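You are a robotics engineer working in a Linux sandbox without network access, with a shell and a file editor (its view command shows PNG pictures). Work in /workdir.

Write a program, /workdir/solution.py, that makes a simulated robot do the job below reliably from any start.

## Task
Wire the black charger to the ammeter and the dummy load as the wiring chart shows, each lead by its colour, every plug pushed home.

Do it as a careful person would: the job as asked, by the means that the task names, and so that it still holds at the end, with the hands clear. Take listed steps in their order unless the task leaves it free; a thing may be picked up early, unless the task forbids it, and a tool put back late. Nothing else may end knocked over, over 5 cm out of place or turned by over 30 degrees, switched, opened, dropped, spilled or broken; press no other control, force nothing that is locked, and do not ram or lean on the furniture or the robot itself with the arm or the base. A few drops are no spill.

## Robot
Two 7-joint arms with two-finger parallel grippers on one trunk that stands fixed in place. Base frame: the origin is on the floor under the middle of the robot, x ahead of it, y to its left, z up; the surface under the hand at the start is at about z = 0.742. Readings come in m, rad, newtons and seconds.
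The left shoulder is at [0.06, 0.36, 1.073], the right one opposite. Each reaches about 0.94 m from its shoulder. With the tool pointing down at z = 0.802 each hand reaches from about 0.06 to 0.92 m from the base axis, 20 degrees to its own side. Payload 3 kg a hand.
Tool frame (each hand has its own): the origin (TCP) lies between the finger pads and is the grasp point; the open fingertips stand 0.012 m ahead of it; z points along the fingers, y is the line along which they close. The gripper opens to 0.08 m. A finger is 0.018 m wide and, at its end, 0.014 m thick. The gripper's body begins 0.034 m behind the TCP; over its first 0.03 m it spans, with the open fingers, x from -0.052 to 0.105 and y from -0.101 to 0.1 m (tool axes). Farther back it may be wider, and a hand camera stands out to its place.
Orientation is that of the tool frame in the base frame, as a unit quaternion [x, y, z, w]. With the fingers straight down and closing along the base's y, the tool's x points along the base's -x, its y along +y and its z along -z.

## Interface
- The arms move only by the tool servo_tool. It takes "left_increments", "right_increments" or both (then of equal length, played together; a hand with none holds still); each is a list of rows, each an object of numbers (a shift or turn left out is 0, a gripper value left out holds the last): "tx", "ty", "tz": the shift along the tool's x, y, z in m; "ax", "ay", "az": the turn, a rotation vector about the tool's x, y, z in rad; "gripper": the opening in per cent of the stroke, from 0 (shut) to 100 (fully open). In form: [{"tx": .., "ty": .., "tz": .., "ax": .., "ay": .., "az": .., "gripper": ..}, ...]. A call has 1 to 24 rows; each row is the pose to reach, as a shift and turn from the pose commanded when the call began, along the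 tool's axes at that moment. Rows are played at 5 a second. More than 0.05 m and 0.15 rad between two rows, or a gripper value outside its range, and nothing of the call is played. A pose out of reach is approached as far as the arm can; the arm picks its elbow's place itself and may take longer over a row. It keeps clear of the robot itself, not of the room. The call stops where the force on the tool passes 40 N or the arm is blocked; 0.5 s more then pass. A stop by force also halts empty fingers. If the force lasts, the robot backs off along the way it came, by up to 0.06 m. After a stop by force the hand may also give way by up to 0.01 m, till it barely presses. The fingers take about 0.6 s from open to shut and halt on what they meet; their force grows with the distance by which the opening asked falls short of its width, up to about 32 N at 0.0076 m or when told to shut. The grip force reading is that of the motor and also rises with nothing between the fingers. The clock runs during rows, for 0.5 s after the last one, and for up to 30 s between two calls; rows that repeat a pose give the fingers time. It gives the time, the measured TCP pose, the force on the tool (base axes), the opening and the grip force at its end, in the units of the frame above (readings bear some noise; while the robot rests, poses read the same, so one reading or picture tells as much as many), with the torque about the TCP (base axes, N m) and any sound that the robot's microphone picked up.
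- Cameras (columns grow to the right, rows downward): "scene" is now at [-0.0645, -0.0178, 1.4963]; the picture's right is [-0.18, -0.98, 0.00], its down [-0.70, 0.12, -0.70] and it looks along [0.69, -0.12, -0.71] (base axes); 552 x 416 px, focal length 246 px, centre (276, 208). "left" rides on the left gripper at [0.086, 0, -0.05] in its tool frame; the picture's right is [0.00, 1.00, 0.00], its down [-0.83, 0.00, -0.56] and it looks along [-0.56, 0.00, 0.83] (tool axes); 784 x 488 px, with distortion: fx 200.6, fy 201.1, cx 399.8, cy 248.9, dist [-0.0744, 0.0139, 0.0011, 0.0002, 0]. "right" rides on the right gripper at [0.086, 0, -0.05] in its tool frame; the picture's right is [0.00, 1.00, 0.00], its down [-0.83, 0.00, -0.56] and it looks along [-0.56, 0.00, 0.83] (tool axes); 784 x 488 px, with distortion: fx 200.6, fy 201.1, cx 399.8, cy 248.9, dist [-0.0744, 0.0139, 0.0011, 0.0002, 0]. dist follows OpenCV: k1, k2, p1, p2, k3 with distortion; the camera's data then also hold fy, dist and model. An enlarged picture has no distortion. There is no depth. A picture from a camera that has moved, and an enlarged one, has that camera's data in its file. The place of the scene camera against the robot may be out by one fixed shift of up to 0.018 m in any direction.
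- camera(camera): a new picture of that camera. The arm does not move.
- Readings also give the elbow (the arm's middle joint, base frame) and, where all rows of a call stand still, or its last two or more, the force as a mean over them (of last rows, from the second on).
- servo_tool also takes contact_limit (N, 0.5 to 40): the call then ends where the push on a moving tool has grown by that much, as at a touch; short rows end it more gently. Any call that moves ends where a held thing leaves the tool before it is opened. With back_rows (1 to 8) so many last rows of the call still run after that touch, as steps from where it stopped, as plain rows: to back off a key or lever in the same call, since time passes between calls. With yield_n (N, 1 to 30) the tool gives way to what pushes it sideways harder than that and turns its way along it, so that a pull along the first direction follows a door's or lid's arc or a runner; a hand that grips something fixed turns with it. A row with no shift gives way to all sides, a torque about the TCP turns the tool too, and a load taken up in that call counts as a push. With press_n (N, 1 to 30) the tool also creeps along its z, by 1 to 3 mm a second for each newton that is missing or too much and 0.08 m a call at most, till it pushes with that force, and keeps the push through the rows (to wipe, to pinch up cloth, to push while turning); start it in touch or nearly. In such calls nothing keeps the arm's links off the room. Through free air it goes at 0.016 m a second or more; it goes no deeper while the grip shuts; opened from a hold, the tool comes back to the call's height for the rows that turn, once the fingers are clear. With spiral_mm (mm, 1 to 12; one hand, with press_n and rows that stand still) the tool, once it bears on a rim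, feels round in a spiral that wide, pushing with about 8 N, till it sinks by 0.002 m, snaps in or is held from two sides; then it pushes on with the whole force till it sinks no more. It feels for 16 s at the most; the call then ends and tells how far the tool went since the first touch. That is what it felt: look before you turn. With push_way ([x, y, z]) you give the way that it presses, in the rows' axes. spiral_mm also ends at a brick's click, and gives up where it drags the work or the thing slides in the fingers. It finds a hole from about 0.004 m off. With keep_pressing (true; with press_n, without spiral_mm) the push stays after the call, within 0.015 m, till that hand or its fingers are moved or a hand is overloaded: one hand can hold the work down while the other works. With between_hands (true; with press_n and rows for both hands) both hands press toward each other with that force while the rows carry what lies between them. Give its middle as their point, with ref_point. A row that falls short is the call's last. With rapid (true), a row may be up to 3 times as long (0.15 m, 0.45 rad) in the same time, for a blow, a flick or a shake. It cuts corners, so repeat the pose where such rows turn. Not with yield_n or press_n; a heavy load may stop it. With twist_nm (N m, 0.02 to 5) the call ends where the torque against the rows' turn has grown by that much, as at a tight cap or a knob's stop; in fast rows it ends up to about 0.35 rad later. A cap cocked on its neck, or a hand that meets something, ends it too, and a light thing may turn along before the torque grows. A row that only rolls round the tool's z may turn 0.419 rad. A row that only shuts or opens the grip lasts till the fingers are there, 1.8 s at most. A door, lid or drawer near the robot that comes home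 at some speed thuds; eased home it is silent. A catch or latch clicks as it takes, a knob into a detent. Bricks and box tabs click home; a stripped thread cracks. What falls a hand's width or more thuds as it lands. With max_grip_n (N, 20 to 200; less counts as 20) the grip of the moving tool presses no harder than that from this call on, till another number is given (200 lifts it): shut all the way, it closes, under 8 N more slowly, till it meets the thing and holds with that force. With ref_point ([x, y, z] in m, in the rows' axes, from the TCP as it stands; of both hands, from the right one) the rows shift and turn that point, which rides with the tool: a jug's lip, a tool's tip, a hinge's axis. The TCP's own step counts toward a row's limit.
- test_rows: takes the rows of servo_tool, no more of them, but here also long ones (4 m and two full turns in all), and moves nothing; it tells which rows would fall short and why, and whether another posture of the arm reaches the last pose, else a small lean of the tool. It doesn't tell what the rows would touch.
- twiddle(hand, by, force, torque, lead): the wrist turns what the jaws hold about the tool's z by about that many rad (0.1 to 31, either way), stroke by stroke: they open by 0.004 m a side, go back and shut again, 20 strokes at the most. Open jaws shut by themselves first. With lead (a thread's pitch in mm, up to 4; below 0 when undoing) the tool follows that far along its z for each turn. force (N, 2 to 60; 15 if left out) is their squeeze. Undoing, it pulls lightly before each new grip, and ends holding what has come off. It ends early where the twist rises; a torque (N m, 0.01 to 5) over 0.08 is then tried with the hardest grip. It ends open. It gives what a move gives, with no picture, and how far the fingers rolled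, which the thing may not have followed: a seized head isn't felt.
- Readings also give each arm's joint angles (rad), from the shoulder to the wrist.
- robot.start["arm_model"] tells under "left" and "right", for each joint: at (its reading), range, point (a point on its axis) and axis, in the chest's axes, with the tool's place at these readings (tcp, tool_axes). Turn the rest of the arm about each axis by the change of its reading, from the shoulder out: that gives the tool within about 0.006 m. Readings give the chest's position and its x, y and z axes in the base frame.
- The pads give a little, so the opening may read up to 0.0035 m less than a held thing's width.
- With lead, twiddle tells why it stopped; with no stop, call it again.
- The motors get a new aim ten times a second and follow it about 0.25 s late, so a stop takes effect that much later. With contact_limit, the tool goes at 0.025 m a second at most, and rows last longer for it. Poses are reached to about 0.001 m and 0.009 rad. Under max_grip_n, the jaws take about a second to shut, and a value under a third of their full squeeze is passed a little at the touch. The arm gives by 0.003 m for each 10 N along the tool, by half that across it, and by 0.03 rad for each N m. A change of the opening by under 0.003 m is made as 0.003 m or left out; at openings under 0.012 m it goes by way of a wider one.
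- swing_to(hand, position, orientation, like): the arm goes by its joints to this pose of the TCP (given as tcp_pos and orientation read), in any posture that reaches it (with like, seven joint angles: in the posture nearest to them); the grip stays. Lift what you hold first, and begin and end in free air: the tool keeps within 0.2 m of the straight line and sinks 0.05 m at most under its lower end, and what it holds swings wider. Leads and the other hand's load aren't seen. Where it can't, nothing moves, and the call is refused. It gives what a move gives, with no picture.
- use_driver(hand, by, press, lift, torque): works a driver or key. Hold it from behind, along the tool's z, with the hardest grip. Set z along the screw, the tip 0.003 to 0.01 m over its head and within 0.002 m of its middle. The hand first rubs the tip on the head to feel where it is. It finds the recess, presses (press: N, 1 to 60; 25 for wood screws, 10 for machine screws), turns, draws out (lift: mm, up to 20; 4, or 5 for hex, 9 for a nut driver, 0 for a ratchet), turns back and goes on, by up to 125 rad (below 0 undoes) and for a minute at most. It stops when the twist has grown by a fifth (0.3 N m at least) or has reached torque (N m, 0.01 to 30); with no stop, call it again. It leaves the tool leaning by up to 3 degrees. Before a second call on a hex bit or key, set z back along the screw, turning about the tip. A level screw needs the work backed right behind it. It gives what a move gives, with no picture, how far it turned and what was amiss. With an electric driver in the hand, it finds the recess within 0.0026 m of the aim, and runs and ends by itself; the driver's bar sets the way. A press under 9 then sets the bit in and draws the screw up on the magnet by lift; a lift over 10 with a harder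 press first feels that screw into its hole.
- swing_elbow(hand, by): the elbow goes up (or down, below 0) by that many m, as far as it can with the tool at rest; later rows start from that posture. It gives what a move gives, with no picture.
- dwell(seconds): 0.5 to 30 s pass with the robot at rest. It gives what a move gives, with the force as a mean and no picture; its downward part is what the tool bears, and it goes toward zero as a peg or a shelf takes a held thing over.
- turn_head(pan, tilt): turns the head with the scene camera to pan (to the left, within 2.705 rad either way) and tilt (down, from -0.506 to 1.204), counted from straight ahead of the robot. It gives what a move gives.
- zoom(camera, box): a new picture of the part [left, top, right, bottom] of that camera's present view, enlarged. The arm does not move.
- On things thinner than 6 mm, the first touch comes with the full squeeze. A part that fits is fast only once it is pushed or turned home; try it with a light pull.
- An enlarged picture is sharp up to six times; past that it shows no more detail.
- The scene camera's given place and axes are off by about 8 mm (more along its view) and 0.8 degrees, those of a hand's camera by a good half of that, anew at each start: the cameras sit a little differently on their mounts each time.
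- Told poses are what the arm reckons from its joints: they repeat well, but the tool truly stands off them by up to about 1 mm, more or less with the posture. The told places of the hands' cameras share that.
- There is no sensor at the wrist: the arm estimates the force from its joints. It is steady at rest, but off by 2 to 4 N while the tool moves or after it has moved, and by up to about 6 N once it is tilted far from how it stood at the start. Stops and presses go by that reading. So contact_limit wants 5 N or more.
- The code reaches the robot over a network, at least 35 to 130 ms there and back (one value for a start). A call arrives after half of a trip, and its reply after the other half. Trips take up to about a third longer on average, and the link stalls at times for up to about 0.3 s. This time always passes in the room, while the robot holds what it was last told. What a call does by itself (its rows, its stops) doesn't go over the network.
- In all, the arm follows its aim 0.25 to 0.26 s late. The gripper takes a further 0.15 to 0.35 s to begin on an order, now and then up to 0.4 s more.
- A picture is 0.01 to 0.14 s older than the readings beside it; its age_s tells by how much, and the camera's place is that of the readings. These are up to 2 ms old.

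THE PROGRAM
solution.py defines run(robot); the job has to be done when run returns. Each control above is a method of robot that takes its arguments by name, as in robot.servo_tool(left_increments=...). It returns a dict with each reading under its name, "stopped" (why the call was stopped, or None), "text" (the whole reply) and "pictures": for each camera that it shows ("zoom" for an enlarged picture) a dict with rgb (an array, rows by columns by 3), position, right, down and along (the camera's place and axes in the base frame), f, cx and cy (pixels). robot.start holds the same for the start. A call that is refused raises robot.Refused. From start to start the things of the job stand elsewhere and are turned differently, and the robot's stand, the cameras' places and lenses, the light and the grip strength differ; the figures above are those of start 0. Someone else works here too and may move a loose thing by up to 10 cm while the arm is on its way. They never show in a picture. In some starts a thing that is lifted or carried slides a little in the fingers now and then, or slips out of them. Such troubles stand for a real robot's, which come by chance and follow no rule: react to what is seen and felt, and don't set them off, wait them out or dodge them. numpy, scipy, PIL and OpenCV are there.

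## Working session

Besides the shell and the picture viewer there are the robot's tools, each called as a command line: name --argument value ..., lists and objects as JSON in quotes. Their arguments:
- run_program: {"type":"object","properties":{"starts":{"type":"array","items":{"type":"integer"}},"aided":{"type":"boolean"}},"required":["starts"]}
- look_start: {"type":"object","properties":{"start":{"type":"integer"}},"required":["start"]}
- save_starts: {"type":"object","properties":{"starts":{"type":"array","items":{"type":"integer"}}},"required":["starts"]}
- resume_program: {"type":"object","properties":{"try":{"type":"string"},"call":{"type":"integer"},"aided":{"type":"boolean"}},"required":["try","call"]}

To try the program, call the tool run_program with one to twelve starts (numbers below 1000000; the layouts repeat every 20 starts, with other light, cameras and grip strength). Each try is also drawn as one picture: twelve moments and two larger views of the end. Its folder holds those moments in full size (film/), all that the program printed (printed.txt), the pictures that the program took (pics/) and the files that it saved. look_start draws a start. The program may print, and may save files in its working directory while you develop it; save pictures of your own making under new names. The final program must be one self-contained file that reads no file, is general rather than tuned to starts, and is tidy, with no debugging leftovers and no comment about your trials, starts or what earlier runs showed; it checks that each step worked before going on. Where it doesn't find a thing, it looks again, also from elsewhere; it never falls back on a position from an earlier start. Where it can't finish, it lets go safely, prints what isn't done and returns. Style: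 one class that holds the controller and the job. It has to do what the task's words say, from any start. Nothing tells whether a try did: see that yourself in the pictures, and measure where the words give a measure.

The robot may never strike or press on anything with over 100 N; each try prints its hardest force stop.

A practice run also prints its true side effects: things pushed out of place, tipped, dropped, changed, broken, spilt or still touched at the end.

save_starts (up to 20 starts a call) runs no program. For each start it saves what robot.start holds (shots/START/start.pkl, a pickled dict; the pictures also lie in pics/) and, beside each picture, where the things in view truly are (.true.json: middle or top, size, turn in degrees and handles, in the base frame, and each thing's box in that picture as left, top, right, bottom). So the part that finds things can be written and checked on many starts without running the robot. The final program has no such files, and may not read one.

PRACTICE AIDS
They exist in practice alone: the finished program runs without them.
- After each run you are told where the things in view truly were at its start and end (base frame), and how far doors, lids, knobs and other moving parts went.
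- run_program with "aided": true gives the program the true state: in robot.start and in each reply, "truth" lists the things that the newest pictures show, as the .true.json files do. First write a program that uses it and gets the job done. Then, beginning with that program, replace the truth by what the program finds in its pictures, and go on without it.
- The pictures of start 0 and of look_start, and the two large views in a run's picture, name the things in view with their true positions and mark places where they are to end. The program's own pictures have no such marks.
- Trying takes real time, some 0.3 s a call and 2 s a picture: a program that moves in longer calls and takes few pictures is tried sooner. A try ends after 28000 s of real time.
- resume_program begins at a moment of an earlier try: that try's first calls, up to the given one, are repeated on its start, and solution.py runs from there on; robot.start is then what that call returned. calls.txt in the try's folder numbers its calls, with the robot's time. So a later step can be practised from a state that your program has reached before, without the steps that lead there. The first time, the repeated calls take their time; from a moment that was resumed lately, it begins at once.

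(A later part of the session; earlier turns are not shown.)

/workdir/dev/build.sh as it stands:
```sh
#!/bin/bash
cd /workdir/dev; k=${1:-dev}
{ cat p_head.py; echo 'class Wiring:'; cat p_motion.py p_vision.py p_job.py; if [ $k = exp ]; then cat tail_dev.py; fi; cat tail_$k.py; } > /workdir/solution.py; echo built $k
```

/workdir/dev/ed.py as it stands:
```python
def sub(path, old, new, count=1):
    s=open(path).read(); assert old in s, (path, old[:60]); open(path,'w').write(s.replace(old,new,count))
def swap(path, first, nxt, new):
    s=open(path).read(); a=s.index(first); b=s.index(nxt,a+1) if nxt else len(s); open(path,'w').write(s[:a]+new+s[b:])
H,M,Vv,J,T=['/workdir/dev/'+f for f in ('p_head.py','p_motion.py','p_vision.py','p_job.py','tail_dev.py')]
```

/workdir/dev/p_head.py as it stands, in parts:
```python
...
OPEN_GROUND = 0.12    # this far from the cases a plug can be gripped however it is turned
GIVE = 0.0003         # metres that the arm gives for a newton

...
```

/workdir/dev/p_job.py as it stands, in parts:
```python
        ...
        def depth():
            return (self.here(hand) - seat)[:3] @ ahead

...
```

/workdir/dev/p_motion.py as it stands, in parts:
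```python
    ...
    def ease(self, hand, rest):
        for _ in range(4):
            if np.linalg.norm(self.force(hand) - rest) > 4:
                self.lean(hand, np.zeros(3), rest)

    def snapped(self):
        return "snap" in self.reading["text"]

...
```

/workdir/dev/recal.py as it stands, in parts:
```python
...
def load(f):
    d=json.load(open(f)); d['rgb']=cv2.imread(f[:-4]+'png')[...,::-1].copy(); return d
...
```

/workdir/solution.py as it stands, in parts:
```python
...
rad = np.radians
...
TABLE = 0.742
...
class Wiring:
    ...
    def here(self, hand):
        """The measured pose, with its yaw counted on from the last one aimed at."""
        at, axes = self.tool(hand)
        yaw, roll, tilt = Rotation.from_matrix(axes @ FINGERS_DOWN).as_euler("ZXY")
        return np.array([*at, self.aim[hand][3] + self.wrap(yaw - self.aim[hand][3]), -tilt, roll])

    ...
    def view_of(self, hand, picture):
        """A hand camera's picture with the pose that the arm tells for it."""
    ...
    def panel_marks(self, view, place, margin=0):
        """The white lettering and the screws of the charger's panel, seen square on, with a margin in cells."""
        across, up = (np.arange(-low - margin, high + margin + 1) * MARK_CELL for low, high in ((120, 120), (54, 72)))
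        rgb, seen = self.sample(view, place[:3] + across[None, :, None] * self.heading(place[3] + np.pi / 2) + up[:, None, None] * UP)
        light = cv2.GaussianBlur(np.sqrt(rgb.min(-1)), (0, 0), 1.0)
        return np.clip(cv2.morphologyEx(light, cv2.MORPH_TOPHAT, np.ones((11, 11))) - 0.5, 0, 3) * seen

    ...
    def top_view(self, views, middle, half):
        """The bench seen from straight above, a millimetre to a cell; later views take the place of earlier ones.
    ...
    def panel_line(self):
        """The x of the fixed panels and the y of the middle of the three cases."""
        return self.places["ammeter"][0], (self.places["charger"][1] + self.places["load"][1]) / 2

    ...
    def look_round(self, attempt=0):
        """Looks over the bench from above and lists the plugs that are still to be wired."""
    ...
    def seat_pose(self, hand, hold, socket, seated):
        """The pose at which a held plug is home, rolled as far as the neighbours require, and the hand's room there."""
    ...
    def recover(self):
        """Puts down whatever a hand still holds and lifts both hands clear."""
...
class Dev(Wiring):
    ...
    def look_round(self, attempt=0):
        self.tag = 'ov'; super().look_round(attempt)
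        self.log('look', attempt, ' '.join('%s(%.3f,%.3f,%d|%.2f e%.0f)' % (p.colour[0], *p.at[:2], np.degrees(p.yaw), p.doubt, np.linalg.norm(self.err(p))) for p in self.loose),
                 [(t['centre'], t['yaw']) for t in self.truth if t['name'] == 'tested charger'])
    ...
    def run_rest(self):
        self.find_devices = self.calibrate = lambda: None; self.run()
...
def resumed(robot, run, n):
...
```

View /workdir/pics/s.png

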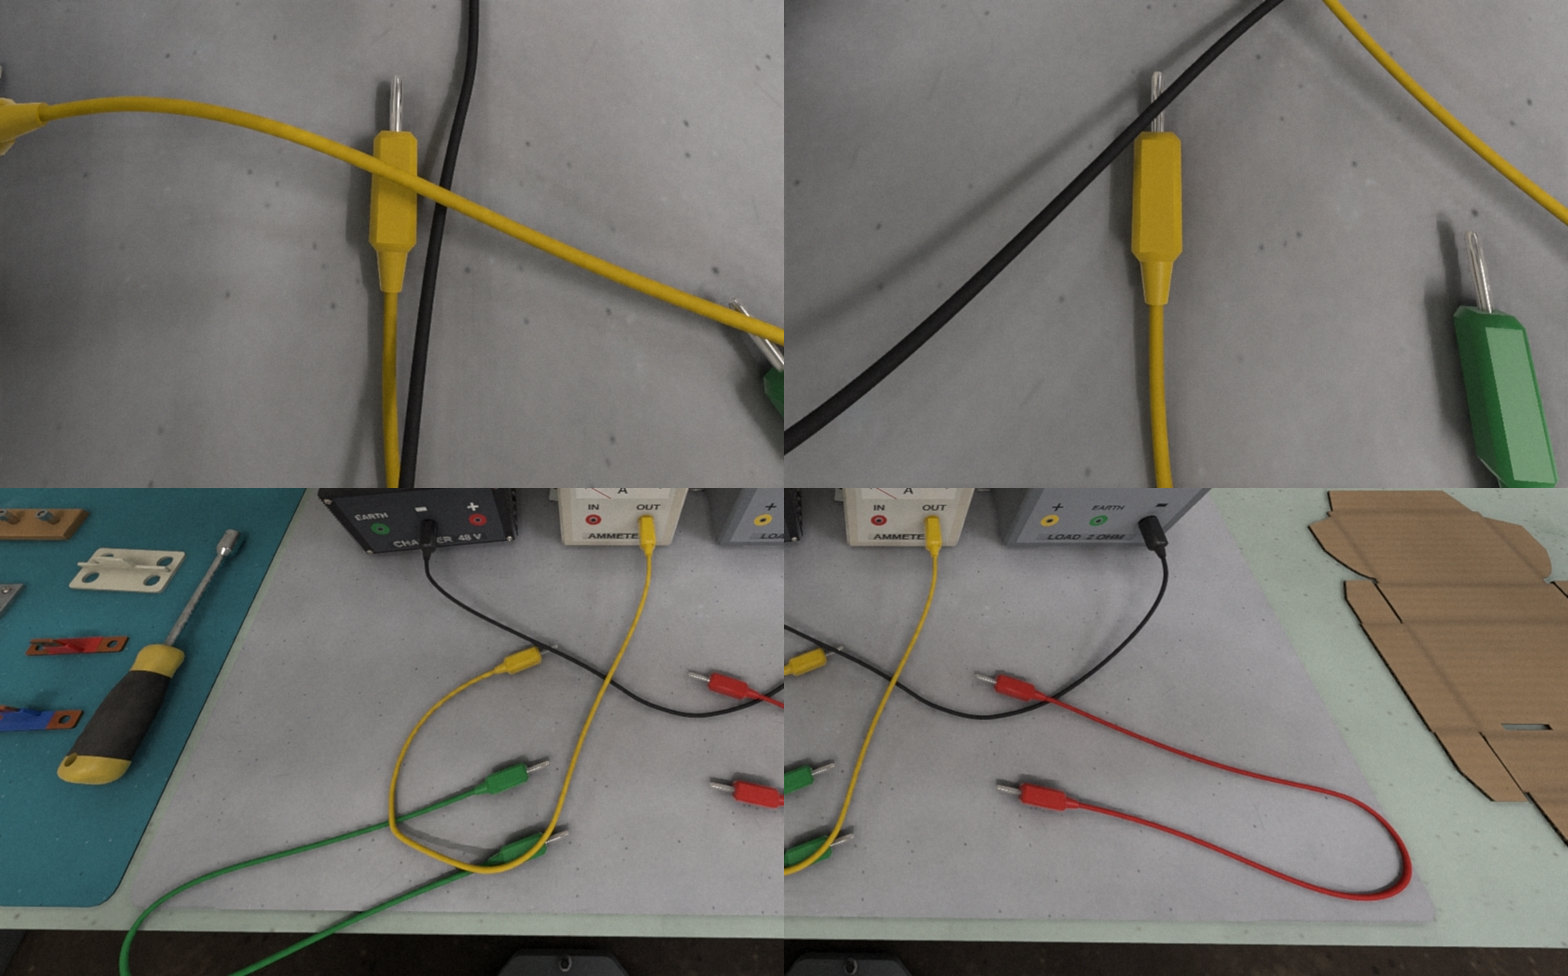

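```bash
cd /workdir/dev; cat > tail_exp.py <<'E'
@guarded
def run(robot):
    import json
    j = resumed(robot, '048_start101', 0); h = 'left'
    j.seated = {('load','black'),('charger','black'),('ammeter','yellow')}; j.colour='yellow'; socket=('load','yellow')
    def view(n):
        f='/workdir/runs/048_start101/pics/'+n; d=json.load(open(f+'.json')); d['rgb']=cv2.imread(f+'.png')[...,::-1].copy()
        v=j.view_of(h,d); v.opening=0.08; return v
    x, y = j.panel_line()
    j.bench = j.whole_bench = j.top_view([view('223_left'), view('221_zoom'), view('222_zoom')], (x - 0.1, y), (0.26, 0.5))
    j.first_marks = j.panel_marks(view('220_zoom'), j.places['charger'])
    ready = j.here(h); hold = np.array([0.022, -0.0125, ready[4]])
    seat, room = j.seat_pose(h, hold, socket, j.seated)
    j.pick = lambda m: hold; j.carry = lambda *a: None
    j.track[h] = [np.array([0.57, 0.03, TABLE + 0.0193, rad(-70), rad(27), 0])]
    try: j.wire(Rec(hand=h, device='load', plug=Rec(colour='yellow'), path=[None, seat]))
    except Setback as e: print('Trying again', e); j.recover()
    del j.pick, j.carry
    wire = j.wire
    def once(m):
        wire(m)
        if socket in j.seated: j.look_round(); raise KeyboardInterrupt
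    j.wire = once
    try: j.run_rest()
    except KeyboardInterrupt: pass
E
./build.sh exp; sed -i "s/print('\\\\n' \* 3000 + 'end')/print('end')/" ../solution.py; grep -n "'end')" ../solution.py
```

```text
built exp
1950:    print('end')
1970:        print('end')
```

resume_program --try "048_start101" --call 198 --aided true

```text
start 101: the program ran to its end; ended at 565 s after 76 calls; force stops 0; side effects: none; picture: runs/051_start101/film.png
truly, at the start (base frame, m): red test lead middle [0.476, -0.313, 0.744]; red banana plug middle [0.482, -0.163, 0.748], turned -92.0 degrees; red banana plug middle [0.527, -0.171, 0.748], turned -70.0 degrees; black test lead middle [0.52, -0.341, 0.745]; black banana plug middle [0.582, -0.205, 0.748], turned -39.0 degrees; black banana plug middle [0.621, -0.229, 0.748], turned -105.0 degrees; yellow test lead middle [0.579, 0.078, 0.744]; yellow banana plug middle [0.572, -0.073, 0.748], turned -83.0 degrees; yellow banana plug middle [0.618, -0.068, 0.748], turned -84.0 degrees; green test lead middle [0.42, 0.141, 0.742]; green banana plug middle [0.447, -0.007, 0.748], turned -65.0 degrees; green banana plug middle [0.491, 0.008, 0.748], turned -2.0 degrees; nut spinner middle [0.599, 0.312, 0.757], turned 0.0 degrees; brown return box left side middle [0.576, -0.499, 0.741], turned to 0.0 degrees (shut 90.0, open 0.0); brown return box left back ear middle [0.643, -0.499, 0.741], turned to 0.0 degrees (shut 90.0, open 0.0); brown return box left front ear middle [0.507, -0.499, 0.741], turned to -0.0 degrees (shut 90.0, open 0.0)
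truly, at the end (base frame, m): red test lead middle [0.529, -0.316, 0.745]; red banana plug middle [0.482, -0.162, 0.748], turned -112.0 degrees; red banana plug middle [0.593, -0.179, 0.749], turned 96.0 degrees; black test lead middle [0.599, -0.113, 0.76]; black banana plug middle [0.688, 0.098, 0.784], turned -84.0 degrees; black banana plug middle [0.693, -0.294, 0.783], turned -102.0 degrees; yellow test lead middle [0.583, -0.2, 0.764]; yellow banana plug middle [0.693, -0.099, 0.784], turned -78.0 degrees; yellow banana plug middle [0.693, -0.206, 0.784], turned -90.0 degrees; green test lead middle [0.431, 0.126, 0.743]; green banana plug middle [0.486, -0.027, 0.748], turned -21.0 degrees; green banana plug middle [0.492, 0.009, 0.748], turned 17.0 degrees; blue bus bar middle [0.529, 0.405, 0.755], turned 93.0 degrees; brown stud capacitor middle [0.529, 0.72, 0.79], turned -102.0 degrees; capacitor clamp plate middle [0.614, 0.57, 0.756], turned -90.0 degrees; red bus bar middle [0.594, 0.405, 0.755], turned -87.0 degrees
truly, parts that move: brown return box left side turns from 90 (shut) to 0 (open) degrees: 0 at the start, 0 to 0 on the way, 0 at the end; brown return box left back ear turns from 90 (shut) to 0 (open) degrees: 0 at the start, 0 to 0 on the way, 0 at the end; brown return box left front ear turns from 90 (shut) to 0 (open) degrees: -0 at the start, -0 to -0 on the way, -0 at the end; brown return box inner wall turns from 90 (shut) to 0 (open) degrees: 0 at the start, 0 to 0 on the way, 0 at the end; brown return box left lid wing turns from 90 (shut) to 0 (open) degrees: 0 at the start, 0 to 0 on the way, 0 at the end; brown return box wall top turns from 90 (shut) to 0 (open) degrees: -0 at the start, -0 to -0 on the way, -0 at the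 end; brown return box front wall turns from 90 (shut) to 0 (open) degrees: -0 at the start, -0 to -0 on the way, -0 at the end
[ 416.6]   hold [ 22.  -12.5  27.2] > [ 21.8 -13.5  27.4] err [-0.6 -0.3  0.3] w 0.0121
[ 421.1]    * the left tool went since the first touch: [0.0067, -0.0002, 0.0004] | stopped in row 5 (left hand): it sank and bears again, or is held from two sides @feel_in
[ 426.6]    * heard: snap @push_home
[ 429.5]   INSERT False [-1.2 -0.3  0.1] 11/-4@-3.4 13/-2@-1.4 23/-3@-0.5 3/5@-1.1 3/1@-1.2
[ 429.5]    * heard: pop @wire
[ 433.0]   hold [ 21.8 -13.5  27.4] > [ 21.7 -13.5  27.2] err [-1.3 -0.4  0.1] w 0.0121
[ 436.6]    * the left tool went since the first touch: [0.0106, 0.0004, 0.0007] | stopped in row 5 (left hand): it sank and bears again, or is held from two sides @feel_in
[ 442.0]    * heard: snap @push_home
[ 445.9]   INSERT False [-0.7  0.1  0.1] 10/-5@-3.6 13/-3@-1.7 24/-8@-0.2 -0/5@-0.7 4/-0@-0.7 1/1@-0.7
[ 445.9]    * heard: pop @wire
Trying again the yellow plug didn't go into the load
[ 455.0]    * stopped in row 23 (left hand): the force on the tool changed by as much as was asked @recover
[ 473.5] look 0 r(0.484,-0.151,77|0.05 e1) r(0.632,-0.171,80|0.06 e2) y(0.574,-0.275,-44|0.06 e3) g(0.495,0.000,-69|0.05 e2) g(0.491,-0.034,-59|0.06 e3) []
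[ 482.1] MOVE rake red right  c1.15 [[0.654, -0.184, -0.0, 12.0, 0.0], [0.606, -0.207, -0.0, 12.0, 0.0]] v6 stuck r 7s
[ 509.6] look 0 r(0.483,-0.151,77|0.04 e2) r(0.590,-0.168,96|0.25 e2) y(0.574,-0.276,-44|0.06 e3) g(0.491,-0.035,-58|0.05 e3) g(0.494,0.000,-68|0.06 e3) []
[ 509.6] MOVE once yellow right load c1.37 [[0.558, -0.261, -44.0, 27.0, 0.0], [0.682, -0.206, -0.0, 27.0, 0.0]] v10 stuck  3s
[ 517.1]   landing 0.000 clutter 0.00 thr 0.00
[ 528.0]   picked err [-1.7  1.1] hold [ 21.3892 -12.8     26.8057] w 0.0121 grip 24.3
[ 535.3]   hold [ 21.4 -12.8  26.8] > [ 22.2 -13.1  27.1] err [-1.1 -0.3 -0. ] w 0.0121
[ 540.2]    * the right tool went since the first touch: [0.0065, 0.0, 0.0002] | stopped in row 5 (right hand): it sank and bears again, or is held from two sides @feel_in
[ 544.8]    * heard: snap @push_home
[ 546.8]   INSERT True [0.3 0.  0.1] 11/1@-4.2 7/-0@0.3 -0/-1@0.3
[ 563.8] look 0 r(0.483,-0.152,77|0.04 e2) r(0.590,-0.168,96|0.24 e2) g(0.491,-0.035,-59|0.05 e2) g(0.494,-0.000,-68|0.06 e2) []
end
```

```bash
cd /workdir/dev; python3 - <<'E'
from ed import *
sub(J,'''        home = self.snapped() and depth() - before > 0.0016
        self.ease(hand, rest)
        return home
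''','''        snapped = self.snapped()
        self.ease(hand, rest)
        return snapped and depth() - before > SNAP_JUMP
''')
sub(H,'''GIVE = 0.0003 ''','''SNAP_JUMP = 0.0025    # a plug that snaps fully home jumps ahead by at least this much
GIVE = 0.0003 ''')
sub(J,'''        A plug jumps ahead as it snaps home; if it doesn't, a cable is pinched between it and the panel."""''','''        A snap without a jump ahead doesn't count: then a cable is pinched between the plug and the panel."""''')
E
./build.sh dev; sed -n 48,60p p_head.py; ls -la --time-style=full-iso ../runs/048_start110/film.png ../runs/048_start100/film.png; cat log.sh
```

```text
built dev
ON_EDGES = 0.0138     # with a wider opening the fingers hold a plug by its edges
GRIP_BACK = 0.022     # the tool's middle grips this far behind a plug's shoulder
GRIP_LIFT = 0.0045    # the fingertips stay this high, above any cable that lies beside the plug
GRIP_OPEN = 0.027     # opening with which the fingers go round a plug
PINCH_OPEN = 0.018    # and round a cable
LEAD_REACH = 0.40     # a plug is never laid farther than this from its seated twin
OPEN_GROUND = 0.12    # this far from the cases a plug can be gripped however it is turned
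SNAP_JUMP = 0.0025    # a plug that snaps fully home jumps ahead by at least this much
GIVE = 0.0003         # metres that the arm gives for a newton

Setback = RuntimeError  # a step didn't work; the job looks afresh and plans again


-rw-r--r-- 1 agent agent 1423613 1970-01-01 00:00:00.000000000 +0000 ../runs/048_start100/film.png
-rw-r--r-- 1 agent agent 1454329 1970-01-01 00:00:00.000000000 +0000 ../runs/048_start110/film.png
#!/bin/bash
# log.sh run [from] [count]
grep -v '^$' /workdir/runs/$1/printed.txt | sed -e 's/stops so far: [0-9]*, the hardest at [0-9]* N\( | \)\?//; s/the \(left\|right\) tool went since the first touch: /went /; s/stopped in row [0-9]* ([a-z ]*): it sank and bears again, or is held from two sides/sank/; s/stopped in row \([0-9]*\) ([a-z ]*): the force on the tool changed by as much as was asked/TOUCH row \1/; s/\.0,/,/g; s/\.0\]/]/g; s/  */ /g; s/(the readings.*//; s/ \[\]$//' | grep -v '\* *$' | grep -v "${X:-^zzz}" | cut -c1-${W:-200} | tail -n +${2:-1} | head -${3:-200}
```

```bash
cd /workdir/runs; cat > ../dev/holds.py <<'E'
import cv2,json,glob,numpy as np,sys
ims=[]
for run in sys.argv[1:]:
    for f in sorted(glob.glob(f'/workdir/runs/{run}/pics/*zoom.json')):
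        d=json.load(open(f))
        if d['f']>1050 and d['position'][2]<0.9:
            o=cv2.resize(cv2.imread(f[:-4]+'png')[::-1,::-1],(260,162),interpolation=cv2.INTER_AREA); cv2.putText(o,run[-3:]+':'+f.split('/')[-1][:3],(3,14),0,0.5,(255,0,255),1); ims.append(o)
while len(ims)%6: ims.append(ims[0]*0)
cv2.imwrite('/workdir/pics/s.png',np.vstack([np.hstack(ims[i:i+6]) for i in range(0,len(ims),6)]))
E
python3 ../dev/holds.py 048_start102 048_start109 048_start101
```

```text
(no output)
```

View /workdir/pics/s.png

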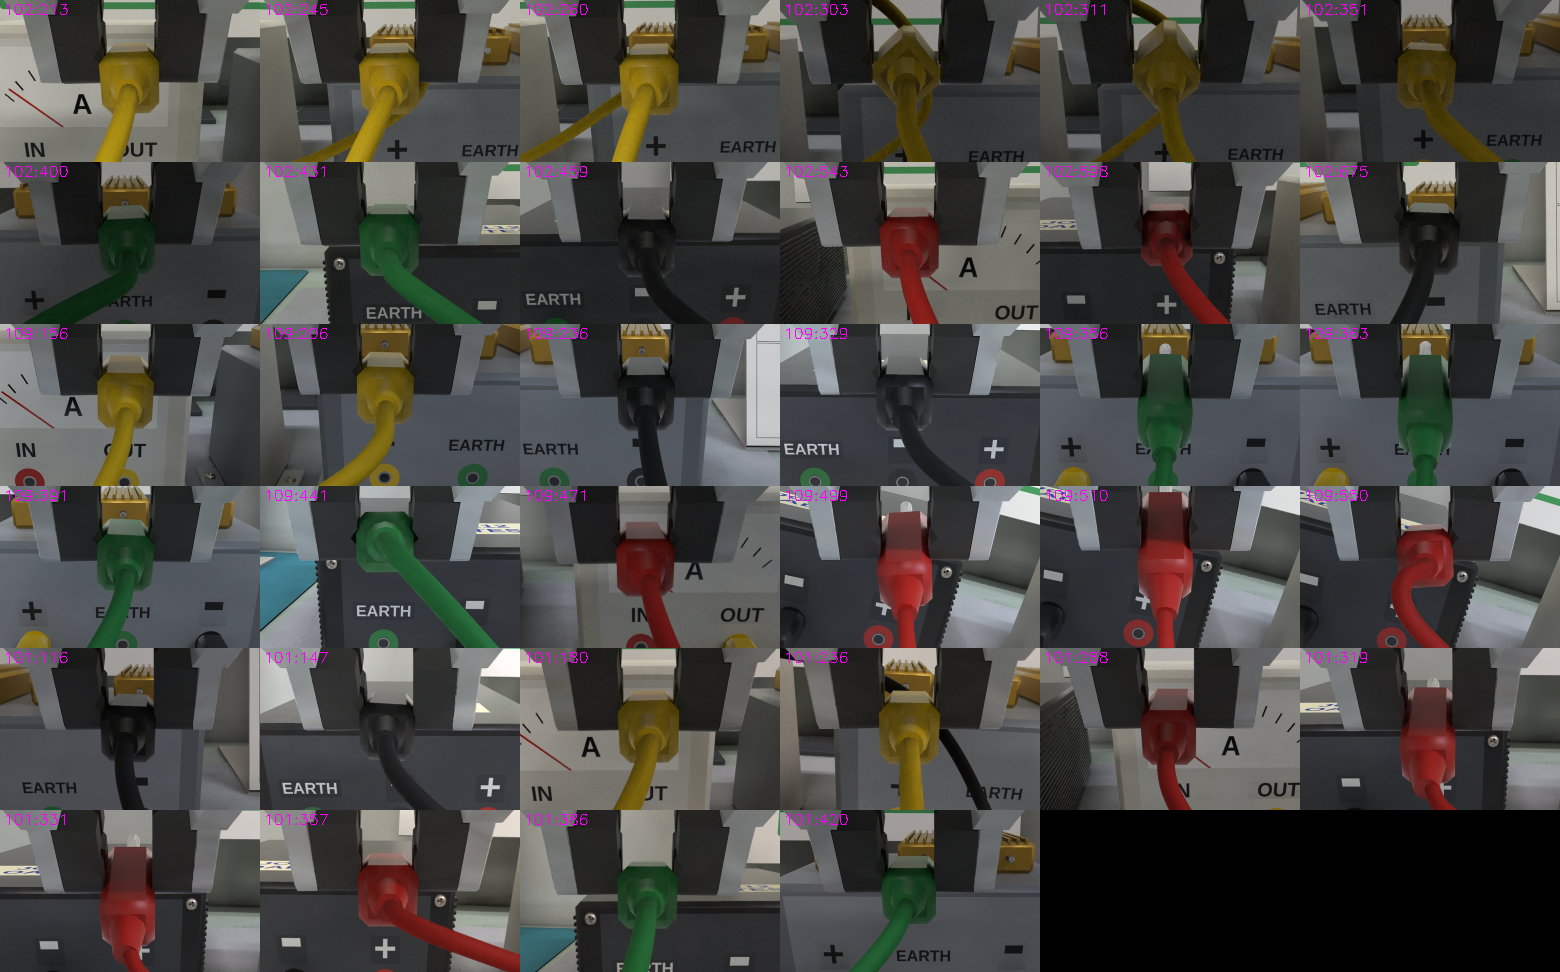

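```bash
cd /workdir; dev/build.sh final; python3 -c "import ast;ast.parse(open('solution.py').read())"; cp solution.py dev/bak/final_b.py; cp dev/p_*.py dev/bak/
```

```text
built final
```

run_program --starts '[111,112,113,114,115,116,117,118,121,122,125,137]' --aided false

```text
start 111: the program ran to its end; ended at 724 s after 325 calls; force stops 0; side effects: none; picture: runs/052_start111/film.png
truly, at the start (base frame, m): red test lead middle [0.4, -0.3, 0.744]; red banana plug middle [0.431, -0.153, 0.748], turned -121.0 degrees; red banana plug middle [0.474, -0.169, 0.748], turned -117.0 degrees; black test lead middle [0.59, -0.388, 0.744]; black banana plug middle [0.57, -0.239, 0.748], turned -89.0 degrees; black banana plug middle [0.616, -0.239, 0.748], turned -83.0 degrees; yellow test lead middle [0.555, 0.056, 0.744]; yellow banana plug middle [0.501, -0.085, 0.748], turned -102.0 degrees; yellow banana plug middle [0.546, -0.095, 0.748], turned -103.0 degrees; green test lead middle [0.467, 0.194, 0.744]; green banana plug middle [0.411, 0.055, 0.748], turned -101.0 degrees; green banana plug middle [0.456, 0.045, 0.748], turned -102.0 degrees; tested charger middle [0.797, 0.072, 0.786], turned -105.0 degrees; nut spinner middle [0.558, 0.356, 0.756], turned -33.0 degrees; brown return box left side middle [0.526, -0.499, 0.741], turned to -0.0 degrees (shut 90.0, open 0.0); brown return box left back ear middle [0.593, -0.5, 0.741], turned to 0.0 degrees (shut 90.0, open 0.0)
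truly, at the end (base frame, m): red test lead middle [0.505, 0.012, 0.757]; red banana plug middle [0.652, 0.066, 0.784], turned 82.0 degrees; red banana plug middle [0.643, -0.051, 0.784], turned 115.0 degrees; black test lead middle [0.564, -0.085, 0.763]; black banana plug middle [0.663, 0.109, 0.784], turned 155.0 degrees; black banana plug middle [0.643, -0.294, 0.784], turned 94.0 degrees; yellow test lead middle [0.51, -0.15, 0.755]; yellow banana plug middle [0.643, -0.099, 0.783], turned 78.0 degrees; yellow banana plug middle [0.642, -0.206, 0.784], turned -87.0 degrees; green test lead middle [0.591, -0.042, 0.782]; green banana plug middle [0.674, 0.151, 0.784], turned -112.0 degrees; green banana plug middle [0.643, -0.25, 0.784], turned -94.0 degrees; brown return box inner wall middle [0.413, -0.6, 0.741], turned to 0.0 degrees (shut 90.0, open 0.0); brown return box left front ear middle [0.457, -0.5, 0.741], turned to -0.0 degrees (shut 90.0, open 0.0); brown return box wall top middle [0.435, -0.6, 0.741], turned to 0.0 degrees (shut 90.0, open 0.0); brown return box front wall middle [0.458, -0.6, 0.741], turned to -0.0 degrees (shut 90.0, open 0.0)
truly, parts that move: brown return box left side turns from 90 (shut) to 0 (open) degrees: -0 at the start, -0 to -0 on the way, -0 at the end; brown return box left back ear turns from 90 (shut) to 0 (open) degrees: 0 at the start, 0 to 0 on the way, 0 at the end; brown return box left front ear turns from 90 (shut) to 0 (open) degrees: -0 at the start, -0 to -0 on the way, -0 at the end; brown return box inner wall turns from 90 (shut) to 0 (open) degrees: -0 at the start, -0 to -0 on the way, 0 at the end; brown return box wall top turns from 90 (shut) to 0 (open) degrees: -0 at the start, -0 to -0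 on the way, 0 at the end; brown return box front wall turns from 90 (shut) to 0 (open) degrees: -0 at the start, -0 to -0 on the way, -0 at the end; brown return box left lid wing turns from 90 (shut) to 0 (open) degrees: 0 at the start, 0 to 0 on the way, 0 at the end

start 112: the program ran to its end; ended at 846 s after 361 calls; force stops 0; side effects: none; picture: runs/052_start112/film.png
truly, at the start (base frame, m): red test lead middle [0.543, -0.172, 0.744]; red banana plug middle [0.547, -0.025, 0.748], turned -44.0 degrees; red banana plug middle [0.605, -0.029, 0.748], turned 81.0 degrees; black test lead middle [0.594, -0.046, 0.744]; black banana plug middle [0.541, 0.093, 0.748], turned -85.0 degrees; black banana plug middle [0.585, 0.105, 0.748], turned -86.0 degrees; yellow test lead middle [0.611, 0.377, 0.744]; yellow banana plug middle [0.562, 0.235, 0.748], turned -100.0 degrees; yellow banana plug middle [0.607, 0.227, 0.748], turned -100.0 degrees; green test lead middle [0.482, 0.326, 0.744]; green banana plug middle [0.465, 0.177, 0.748], turned -87.0 degrees; green banana plug middle [0.511, 0.178, 0.748], turned -88.0 degrees; nut spinner middle [0.6, 0.512, 0.757], turned 0.0 degrees; brown return box left front ear middle [0.507, -0.3, 0.741], turned to 0.0 degrees (shut 90.0, open 0.0); brown return box left side middle [0.576, -0.299, 0.741], turned to -0.0 degrees (shut 90.0, open 0.0); blue bus bar middle [0.53, 0.605, 0.755], turned 93.0 degrees
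truly, at the end (base frame, m): red test lead middle [0.579, 0.162, 0.757]; red banana plug middle [0.693, 0.149, 0.783], turned -151.0 degrees; red banana plug middle [0.729, 0.229, 0.784], turned 111.0 degrees; black test lead middle [0.619, 0.083, 0.769]; black banana plug middle [0.693, -0.094, 0.784], turned 101.0 degrees; black banana plug middle [0.713, 0.27, 0.784], turned 110.0 degrees; yellow test lead middle [0.562, 0.065, 0.755]; yellow banana plug middle [0.693, 0.101, 0.784], turned 3.0 degrees; yellow banana plug middle [0.692, -0.006, 0.783], turned 16.0 degrees; green test lead middle [0.583, 0.123, 0.761]; green banana plug middle [0.693, -0.05, 0.784], turned -32.0 degrees; green banana plug middle [0.698, 0.312, 0.784], turned 109.0 degrees; brown return box inner wall middle [0.461, -0.413, 0.741], turned to 0.0 degrees (shut 90.0, open 0.0); brown return box right front ear middle [0.509, -0.512, 0.741], turned to 0.0 degrees (shut 90.0, open 0.0); brown return box wall top middle [0.483, -0.412, 0.741], turned to 0.0 degrees (shut 90.0, open 0.0); blue bus bar middle [0.53, 0.605, 0.755], turned 93.0 degrees
truly, parts that move: brown return box left front ear turns from 90 (shut) to 0 (open) degrees: 0 at the start, 0 to 0 on the way, 0 at the end; brown return box left side turns from 90 (shut) to 0 (open) degrees: -0 at the start, -0 to -0 on the way, 0 at the end; brown return box left back ear turns from 90 (shut) to 0 (open) degrees: 0 at the start, 0 to 0 on the way, 0 at the end; brown return box left lid wing turns from 90 (shut) to 0 (open) degrees: 0 at the start, 0 to 0 on the way, 0 at the end; brown return box right front ear turns from 90 (shut) to 0 (open) degrees: -0 at the start, -0 to -0 on the way, 0 at the end; brown return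 box inner wall turns from 90 (shut) to 0 (open) degrees: 0 at the start, 0 to 0 on the way, 0 at the end; brown return box wall top turns from 90 (shut) to 0 (open) degrees: 0 at the start, 0 to 0 on the way, 0 at the end; brown return box front wall turns from 90 (shut) to 0 (open) degrees: -0 at the start, -0 to -0 on the way, -0 at the end
Trying again: other leads lie over the red plug
Trying again: the left arm fell short of its aim

start 113: the program ran to its end; ended at 1630 s after 722 calls; force stops 2, the hardest at 40 N; side effects: none; picture: runs/052_start113/film.png
truly, at the start (base frame, m): red test lead middle [0.408, -0.208, 0.744]; red banana plug middle [0.405, -0.058, 0.748], turned -96.0 degrees; red banana plug middle [0.45, -0.064, 0.748], turned -99.0 degrees; black test lead middle [0.58, -0.166, 0.744]; black banana plug middle [0.588, -0.033, 0.748], turned -76.0 degrees; black banana plug middle [0.633, -0.024, 0.748], turned -83.0 degrees; yellow test lead middle [0.67, 0.213, 0.744]; yellow banana plug middle [0.578, 0.094, 0.748], turned -119.0 degrees; yellow banana plug middle [0.618, 0.072, 0.748], turned -119.0 degrees; green test lead middle [0.384, 0.171, 0.744]; green banana plug middle [0.4, 0.021, 0.748], turned -34.0 degrees; green banana plug middle [0.445, 0.033, 0.748], turned -43.0 degrees; nut spinner middle [0.549, 0.412, 0.757], turned 0.0 degrees; brown return box left back ear middle [0.593, -0.399, 0.741], turned to 0.0 degrees (shut 90.0, open 0.0); red bus bar middle [0.544, 0.505, 0.755], turned -87.0 degrees; brown return box left lid wing middle [0.659, -0.41, 0.741], turned to 0.0 degrees (shut 90.0, open 0.0)
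truly, at the end (base frame, m): red test lead middle [0.565, 0.045, 0.768]; red banana plug middle [0.643, 0.049, 0.783], turned -103.0 degrees; red banana plug middle [0.707, 0.143, 0.784], turned 99.0 degrees; black test lead middle [0.575, 0.001, 0.772]; black banana plug middle [0.7, 0.187, 0.784], turned -81.0 degrees; black banana plug middle [0.643, -0.194, 0.784], turned 103.0 degrees; yellow test lead middle [0.518, -0.066, 0.775]; yellow banana plug middle [0.643, -0.106, 0.784], turned -90.0 degrees; yellow banana plug middle [0.643, 0.001, 0.784], turned 86.0 degrees; green test lead middle [0.573, 0.034, 0.766]; green banana plug middle [0.643, -0.15, 0.783], turned -31.0 degrees; green banana plug middle [0.693, 0.23, 0.784], turned 106.0 degrees; brown return box inner wall middle [0.413, -0.5, 0.741], turned to 0.0 degrees (shut 90.0, open 0.0); brown return box wall top middle [0.435, -0.5, 0.741], turned to -0.0 degrees (shut 90.0, open 0.0); blue bus bar middle [0.479, 0.505, 0.755], turned 93.0 degrees; brown return box front wall middle [0.458, -0.5, 0.741], turned to -0.0 degrees (shut 90.0, open 0.0)
truly, parts that move: brown return box left back ear turns from 90 (shut) to 0 (open) degrees: 0 at the start, 0 to 0 on the way, 0 at the end; brown return box left lid wing turns from 90 (shut) to 0 (open) degrees: 0 at the start, 0 to 0 on the way, 0 at the end; brown return box left side turns from 90 (shut) to 0 (open) degrees: 0 at the start, 0 to 0 on the way, 0 at the end; brown return box left front ear turns from 90 (shut) to 0 (open) degrees: -0 at the start, -0 to -0 on the way, -0 at the end; brown return box inner wall turns from 90 (shut) to 0 (open) degrees: 0 at the start, 0 to 0 on the way, 0 at the end; brown return box wall top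 turns from 90 (shut) to 0 (open) degrees: -0 at the start, -0 to -0 on the way, -0 at the end; brown return box front wall turns from 90 (shut) to 0 (open) degrees: -0 at the start, -0 to -0 on the way, -0 at the end; brown return box right front ear turns from 90 (shut) to 0 (open) degrees: -0 at the start, -0 to -0 on the way, -0 at the end
Trying again: the black plug didn't go into the load
Trying again: the green plug didn't go into the load
Trying again: there is no room to grip the red plug
Trying again: the right arm fell short of its aim
Trying again: the plug has slid too far in the fingers
Trying again: the black plug doesn't lie as it was seen
Trying again: the black plug doesn't lie as it was seen
Trying again: the black plug doesn't lie as it was seen

start 114: the program ran to its end; ended at 676 s after 318 calls; force stops 0; side effects: none; picture: runs/052_start114/film.png
truly, at the start (base frame, m): red test lead middle [0.362, -0.248, 0.739]; red banana plug middle [0.434, -0.116, 0.748], turned -135.0 degrees; red banana plug middle [0.47, -0.144, 0.748], turned 158.0 degrees; black test lead middle [0.518, -0.214, 0.744]; black banana plug middle [0.549, -0.067, 0.748], turned -110.0 degrees; black banana plug middle [0.592, -0.083, 0.748], turned -112.0 degrees; yellow test lead middle [0.558, 0.189, 0.744]; yellow banana plug middle [0.495, 0.052, 0.748], turned -126.0 degrees; yellow banana plug middle [0.539, 0.04, 0.748], turned -106.0 degrees; green test lead middle [0.448, 0.125, 0.744]; green banana plug middle [0.434, -0.017, 0.748], turned -100.0 degrees; green banana plug middle [0.479, -0.026, 0.748], turned -85.0 degrees; tested charger middle [0.747, 0.153, 0.786], turned -76.0 degrees; brown return box left side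 middle [0.526, -0.449, 0.741], turned to 0.0 degrees (shut 90.0, open 0.0); brown return box left back ear middle [0.593, -0.449, 0.741], turned to 0.0 degrees (shut 90.0, open 0.0); brown return box left front ear middle [0.457, -0.449, 0.741], turned to -0.0 degrees (shut 90.0, open 0.0)
truly, at the end (base frame, m): red test lead middle [0.527, -0.03, 0.763]; red banana plug middle [0.643, -0.001, 0.784], turned -81.0 degrees; red banana plug middle [0.623, 0.077, 0.784], turned 102.0 degrees; black test lead middle [0.516, -0.075, 0.759]; black banana plug middle [0.613, 0.119, 0.783], turned 109.0 degrees; black banana plug middle [0.642, -0.244, 0.784], turned -98.0 degrees; yellow test lead middle [0.511, -0.083, 0.756]; yellow banana plug middle [0.643, -0.049, 0.784], turned -45.0 degrees; yellow banana plug middle [0.643, -0.156, 0.783], turned -33.0 degrees; green test lead middle [0.54, -0.029, 0.765]; green banana plug middle [0.601, 0.162, 0.784], turned -72.0 degrees; green banana plug middle [0.643, -0.2, 0.784], turned 124.0 degrees; brown return box inner wall middle [0.413, -0.55, 0.741], turned to 0.0 degrees (shut 90.0, open 0.0); brown return box wall top middle [0.435, -0.55, 0.741], turned to -0.0 degrees (shut 90.0, open 0.0); brown return box front wall middle [0.458, -0.55, 0.741], turned to -0.0 degrees (shut 90.0, open 0.0); brown return box left front ear middle [0.457, -0.449, 0.741], turned to -0.0 degrees (shut 90.0, open 0.0)
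truly, parts that move: brown return box left side turns from 90 (shut) to 0 (open) degrees: 0 at the start, 0 to 0 on the way, 0 at the end; brown return box left back ear turns from 90 (shut) to 0 (open) degrees: 0 at the start, 0 to 0 on the way, 0 at the end; brown return box left front ear turns from 90 (shut) to 0 (open) degrees: -0 at the start, -0 to -0 on the way, -0 at the end; brown return box inner wall turns from 90 (shut) to 0 (open) degrees: 0 at the start, 0 to 0 on the way, 0 at the end; brown return box wall top turns from 90 (shut) to 0 (open) degrees: -0 at the start, -0 to -0 on the way, -0 at the end; brown return box front wall turns from 90 (shut) to 0 (open) degrees: -0 at the start, -0 to -0 on the way, -0 at the end; brown return box left lid wing turns from 90 (shut) to 0 (open) degrees: 0 at the start, 0 to 0 on the way, 0 at the end
Trying again: the left arm fell short of its aim

start 115: the program ran to its end; ended at 814 s after 366 calls; force stops 0; side effects: none; picture: runs/052_start115/film.png
truly, at the start (base frame, m): red test lead middle [0.494, -0.209, 0.744]; red banana plug middle [0.474, -0.061, 0.748], turned -94.0 degrees; red banana plug middle [0.52, -0.06, 0.748], turned -91.0 degrees; black test lead middle [0.508, -0.31, 0.745]; black banana plug middle [0.551, -0.165, 0.748], turned 64.0 degrees; black banana plug middle [0.593, -0.186, 0.748], turned -129.0 degrees; yellow test lead middle [0.602, 0.182, 0.744]; yellow banana plug middle [0.608, 0.032, 0.748], turned -75.0 degrees; yellow banana plug middle [0.653, 0.041, 0.748], turned -78.0 degrees; green test lead middle [0.586, 0.069, 0.745]; green banana plug middle [0.597, -0.082, 0.748], turned -37.0 degrees; green banana plug middle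 [0.642, -0.07, 0.748], turned -48.0 degrees; nut spinner middle [0.599, 0.362, 0.757], turned 0.0 degrees; tested charger middle [0.846, 0.155, 0.786], turned -79.0 degrees; red bus bar middle [0.594, 0.455, 0.755], turned -87.0 degrees; cream insulating barrier middle [0.674, 0.455, 0.753], turned -93.0 degrees
truly, at the end (base frame, m): red test lead middle [0.566, 0.011, 0.762]; red banana plug middle [0.719, 0.085, 0.784], turned 99.0 degrees; red banana plug middle [0.693, -0.001, 0.784], turned -65.0 degrees; black test lead middle [0.609, -0.032, 0.758]; black banana plug middle [0.711, 0.129, 0.783], turned 104.0 degrees; black banana plug middle [0.693, -0.244, 0.784], turned -96.0 degrees; yellow test lead middle [0.642, -0.003, 0.776]; yellow banana plug middle [0.693, -0.049, 0.784], turned 58.0 degrees; yellow banana plug middle [0.693, -0.156, 0.784], turned 89.0 degrees; green test lead middle [0.603, -0.016, 0.759]; green banana plug middle [0.693, -0.2, 0.784], turned -104.0 degrees; green banana plug middle [0.703, 0.172, 0.784], turned -77.0 degrees; brown return box inner wall middle [0.463, -0.55, 0.741], turned to 0.0 degrees (shut 90.0, open 0.0); brown return box wall top middle [0.485, -0.55, 0.741], turned to 0.0 degrees (shut 90.0, open 0.0); brown return box front wall middle [0.508, -0.55, 0.741], turned to -0.0 degrees (shut 90.0, open 0.0); brown return box left front ear middle [0.507, -0.449, 0.741], turned to -0.0 degrees (shut 90.0, open 0.0)
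truly, parts that move: brown return box left side turns from 90 (shut) to 0 (open) degrees: 0 at the start, 0 to 0 on the way, 0 at the end; brown return box left front ear turns from 90 (shut) to 0 (open) degrees: -0 at the start, -0 to -0 on the way, -0 at the end; brown return box left back ear turns from 90 (shut) to 0 (open) degrees: 0 at the start, 0 to 0 on the way, 0 at the end; brown return box inner wall turns from 90 (shut) to 0 (open) degrees: 0 at the start, 0 to 0 on the way, 0 at the end; brown return box wall top turns from 90 (shut) to 0 (open) degrees: -0 at the start, -0 to -0 on the way, 0 at the end; brown return box front wall turns from 90 (shut) to 0 (open) degrees: -0 at the start, -0 to -0 on the way, -0 at the end; brown return box left lid wing turns from 90 (shut) to 0 (open) degrees: 0 at the start, 0 to 0 on the way, 0 at the end
Trying again: the nut spinner is out of reach
Trying again: other leads lie over the yellow plug

start 116: the program ran to its end; ended at 887 s after 397 calls; force stops 0; side effects: none; picture: runs/052_start116/film.png
truly, at the start (base frame, m): red test lead middle [0.438, -0.224, 0.743]; red banana plug middle [0.486, -0.081, 0.748], turned -166.0 degrees; red banana plug middle [0.526, -0.102, 0.748], turned -168.0 degrees; black test lead middle [0.636, -0.234, 0.744]; black banana plug middle [0.636, -0.111, 0.748], turned -62.0 degrees; black banana plug middle [0.677, -0.091, 0.748], turned -71.0 degrees; yellow test lead middle [0.645, 0.176, 0.744]; yellow banana plug middle [0.603, 0.031, 0.748], turned -97.0 degrees; yellow banana plug middle [0.649, 0.025, 0.748], turned -98.0 degrees; green test lead middle [0.419, 0.211, 0.741]; green banana plug middle [0.486, 0.076, 0.748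], turned -48.0 degrees; green banana plug middle [0.523, 0.103, 0.748], turned 19.0 degrees; tested charger middle [0.776, 0.192, 0.786], turned -72.0 degrees; nut spinner middle [0.599, 0.362, 0.757], turned 0.0 degrees; brown return box left side middle [0.576, -0.449, 0.741], turned to 0.0 degrees (shut 90.0, open 0.0); red bus bar middle [0.594, 0.455, 0.755], turned -87.0 degrees
truly, at the end (base frame, m): red test lead middle [0.546, -0.005, 0.76]; red banana plug middle [0.66, 0.101, 0.784], turned -36.0 degrees; red banana plug middle [0.692, -0.001, 0.784], turned -88.0 degrees; black test lead middle [0.573, -0.057, 0.761]; black banana plug middle [0.646, 0.142, 0.784], turned 117.0 degrees; black banana plug middle [0.694, -0.244, 0.784], turned -148.0 degrees; yellow test lead middle [0.551, -0.121, 0.756]; yellow banana plug middle [0.693, -0.156, 0.783], turned 73.0 degrees; yellow banana plug middle [0.693, -0.049, 0.783], turned -80.0 degrees; green test lead middle [0.588, -0.019, 0.766]; green banana plug middle [0.632, 0.184, 0.784], turned -55.0 degrees; green banana plug middle [0.693, -0.2, 0.784], turned -96.0 degrees; brown return box inner wall middle [0.463, -0.55, 0.741], turned to 0.0 degrees (shut 90.0, open 0.0); brown return box wall top middle [0.485, -0.55, 0.741], turned to 0.0 degrees (shut 90.0, open 0.0); brown return box front wall middle [0.508, -0.55, 0.741], turned to -0.0 degrees (shut 90.0, open 0.0); brown return box left front ear middle [0.507, -0.449, 0.741], turned to -0.0 degrees (shut 90.0, open 0.0)
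truly, parts that move: brown return box left side turns from 90 (shut) to 0 (open) degrees: 0 at the start, 0 to 0 on the way, 0 at the end; brown return box left back ear turns from 90 (shut) to 0 (open) degrees: 0 at the start, 0 to 0 on the way, 0 at the end; brown return box left front ear turns from 90 (shut) to 0 (open) degrees: -0 at the start, -0 to -0 on the way, -0 at the end; brown return box inner wall turns from 90 (shut) to 0 (open) degrees: 0 at the start, 0 to 0 on the way, 0 at the end; brown return box wall top turns from 90 (shut) to 0 (open) degrees: -0 at the start, -0 to -0 on the way, 0 at the end; brown return box front wall turns from 90 (shut) to 0 (open) degrees: -0 at the start, -0 to -0 on the way, -0 at the end; brown return box left lid wing turns from 90 (shut) to 0 (open) degrees: 0 at the start, 0 to 0 on the way, 0 at the end
Trying again: there is no room to grip the green plug
Trying again: there is no room to grip the green plug

start 117: the program ran to its end; ended at 1101 s after 461 calls; force stops 0; side effects: none; picture: runs/052_start117/film.png
truly, at the start (base frame, m): red test lead middle [0.583, -0.265, 0.744]; red banana plug middle [0.501, -0.139, 0.748], turned -72.0 degrees; red banana plug middle [0.543, -0.12, 0.748], turned -83.0 degrees; black test lead middle [0.682, -0.237, 0.744]; black banana plug middle [0.599, -0.117, 0.748], turned -55.0 degrees; black banana plug middle [0.637, -0.092, 0.748], turned -64.0 degrees; yellow test lead middle [0.623, 0.203, 0.744]; yellow banana plug middle [0.631, 0.064, 0.748], turned -96.0 degrees; yellow banana plug middle [0.676, 0.059, 0.748], turned -93.0 degrees; green test lead middle [0.513, 0.216, 0.744]; green banana plug middle [0.488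, 0.093, 0.748], turned -127.0 degrees; green banana plug middle [0.526, 0.067, 0.748], turned -120.0 degrees; tested charger middle [0.786, 0.228, 0.786], turned -77.0 degrees; nut spinner middle [0.599, 0.412, 0.757], turned 0.0 degrees; brown return box left front ear middle [0.507, -0.399, 0.741], turned to -0.0 degrees (shut 90.0, open 0.0); brown return box left side middle [0.576, -0.399, 0.741], turned to 0.0 degrees (shut 90.0, open 0.0)
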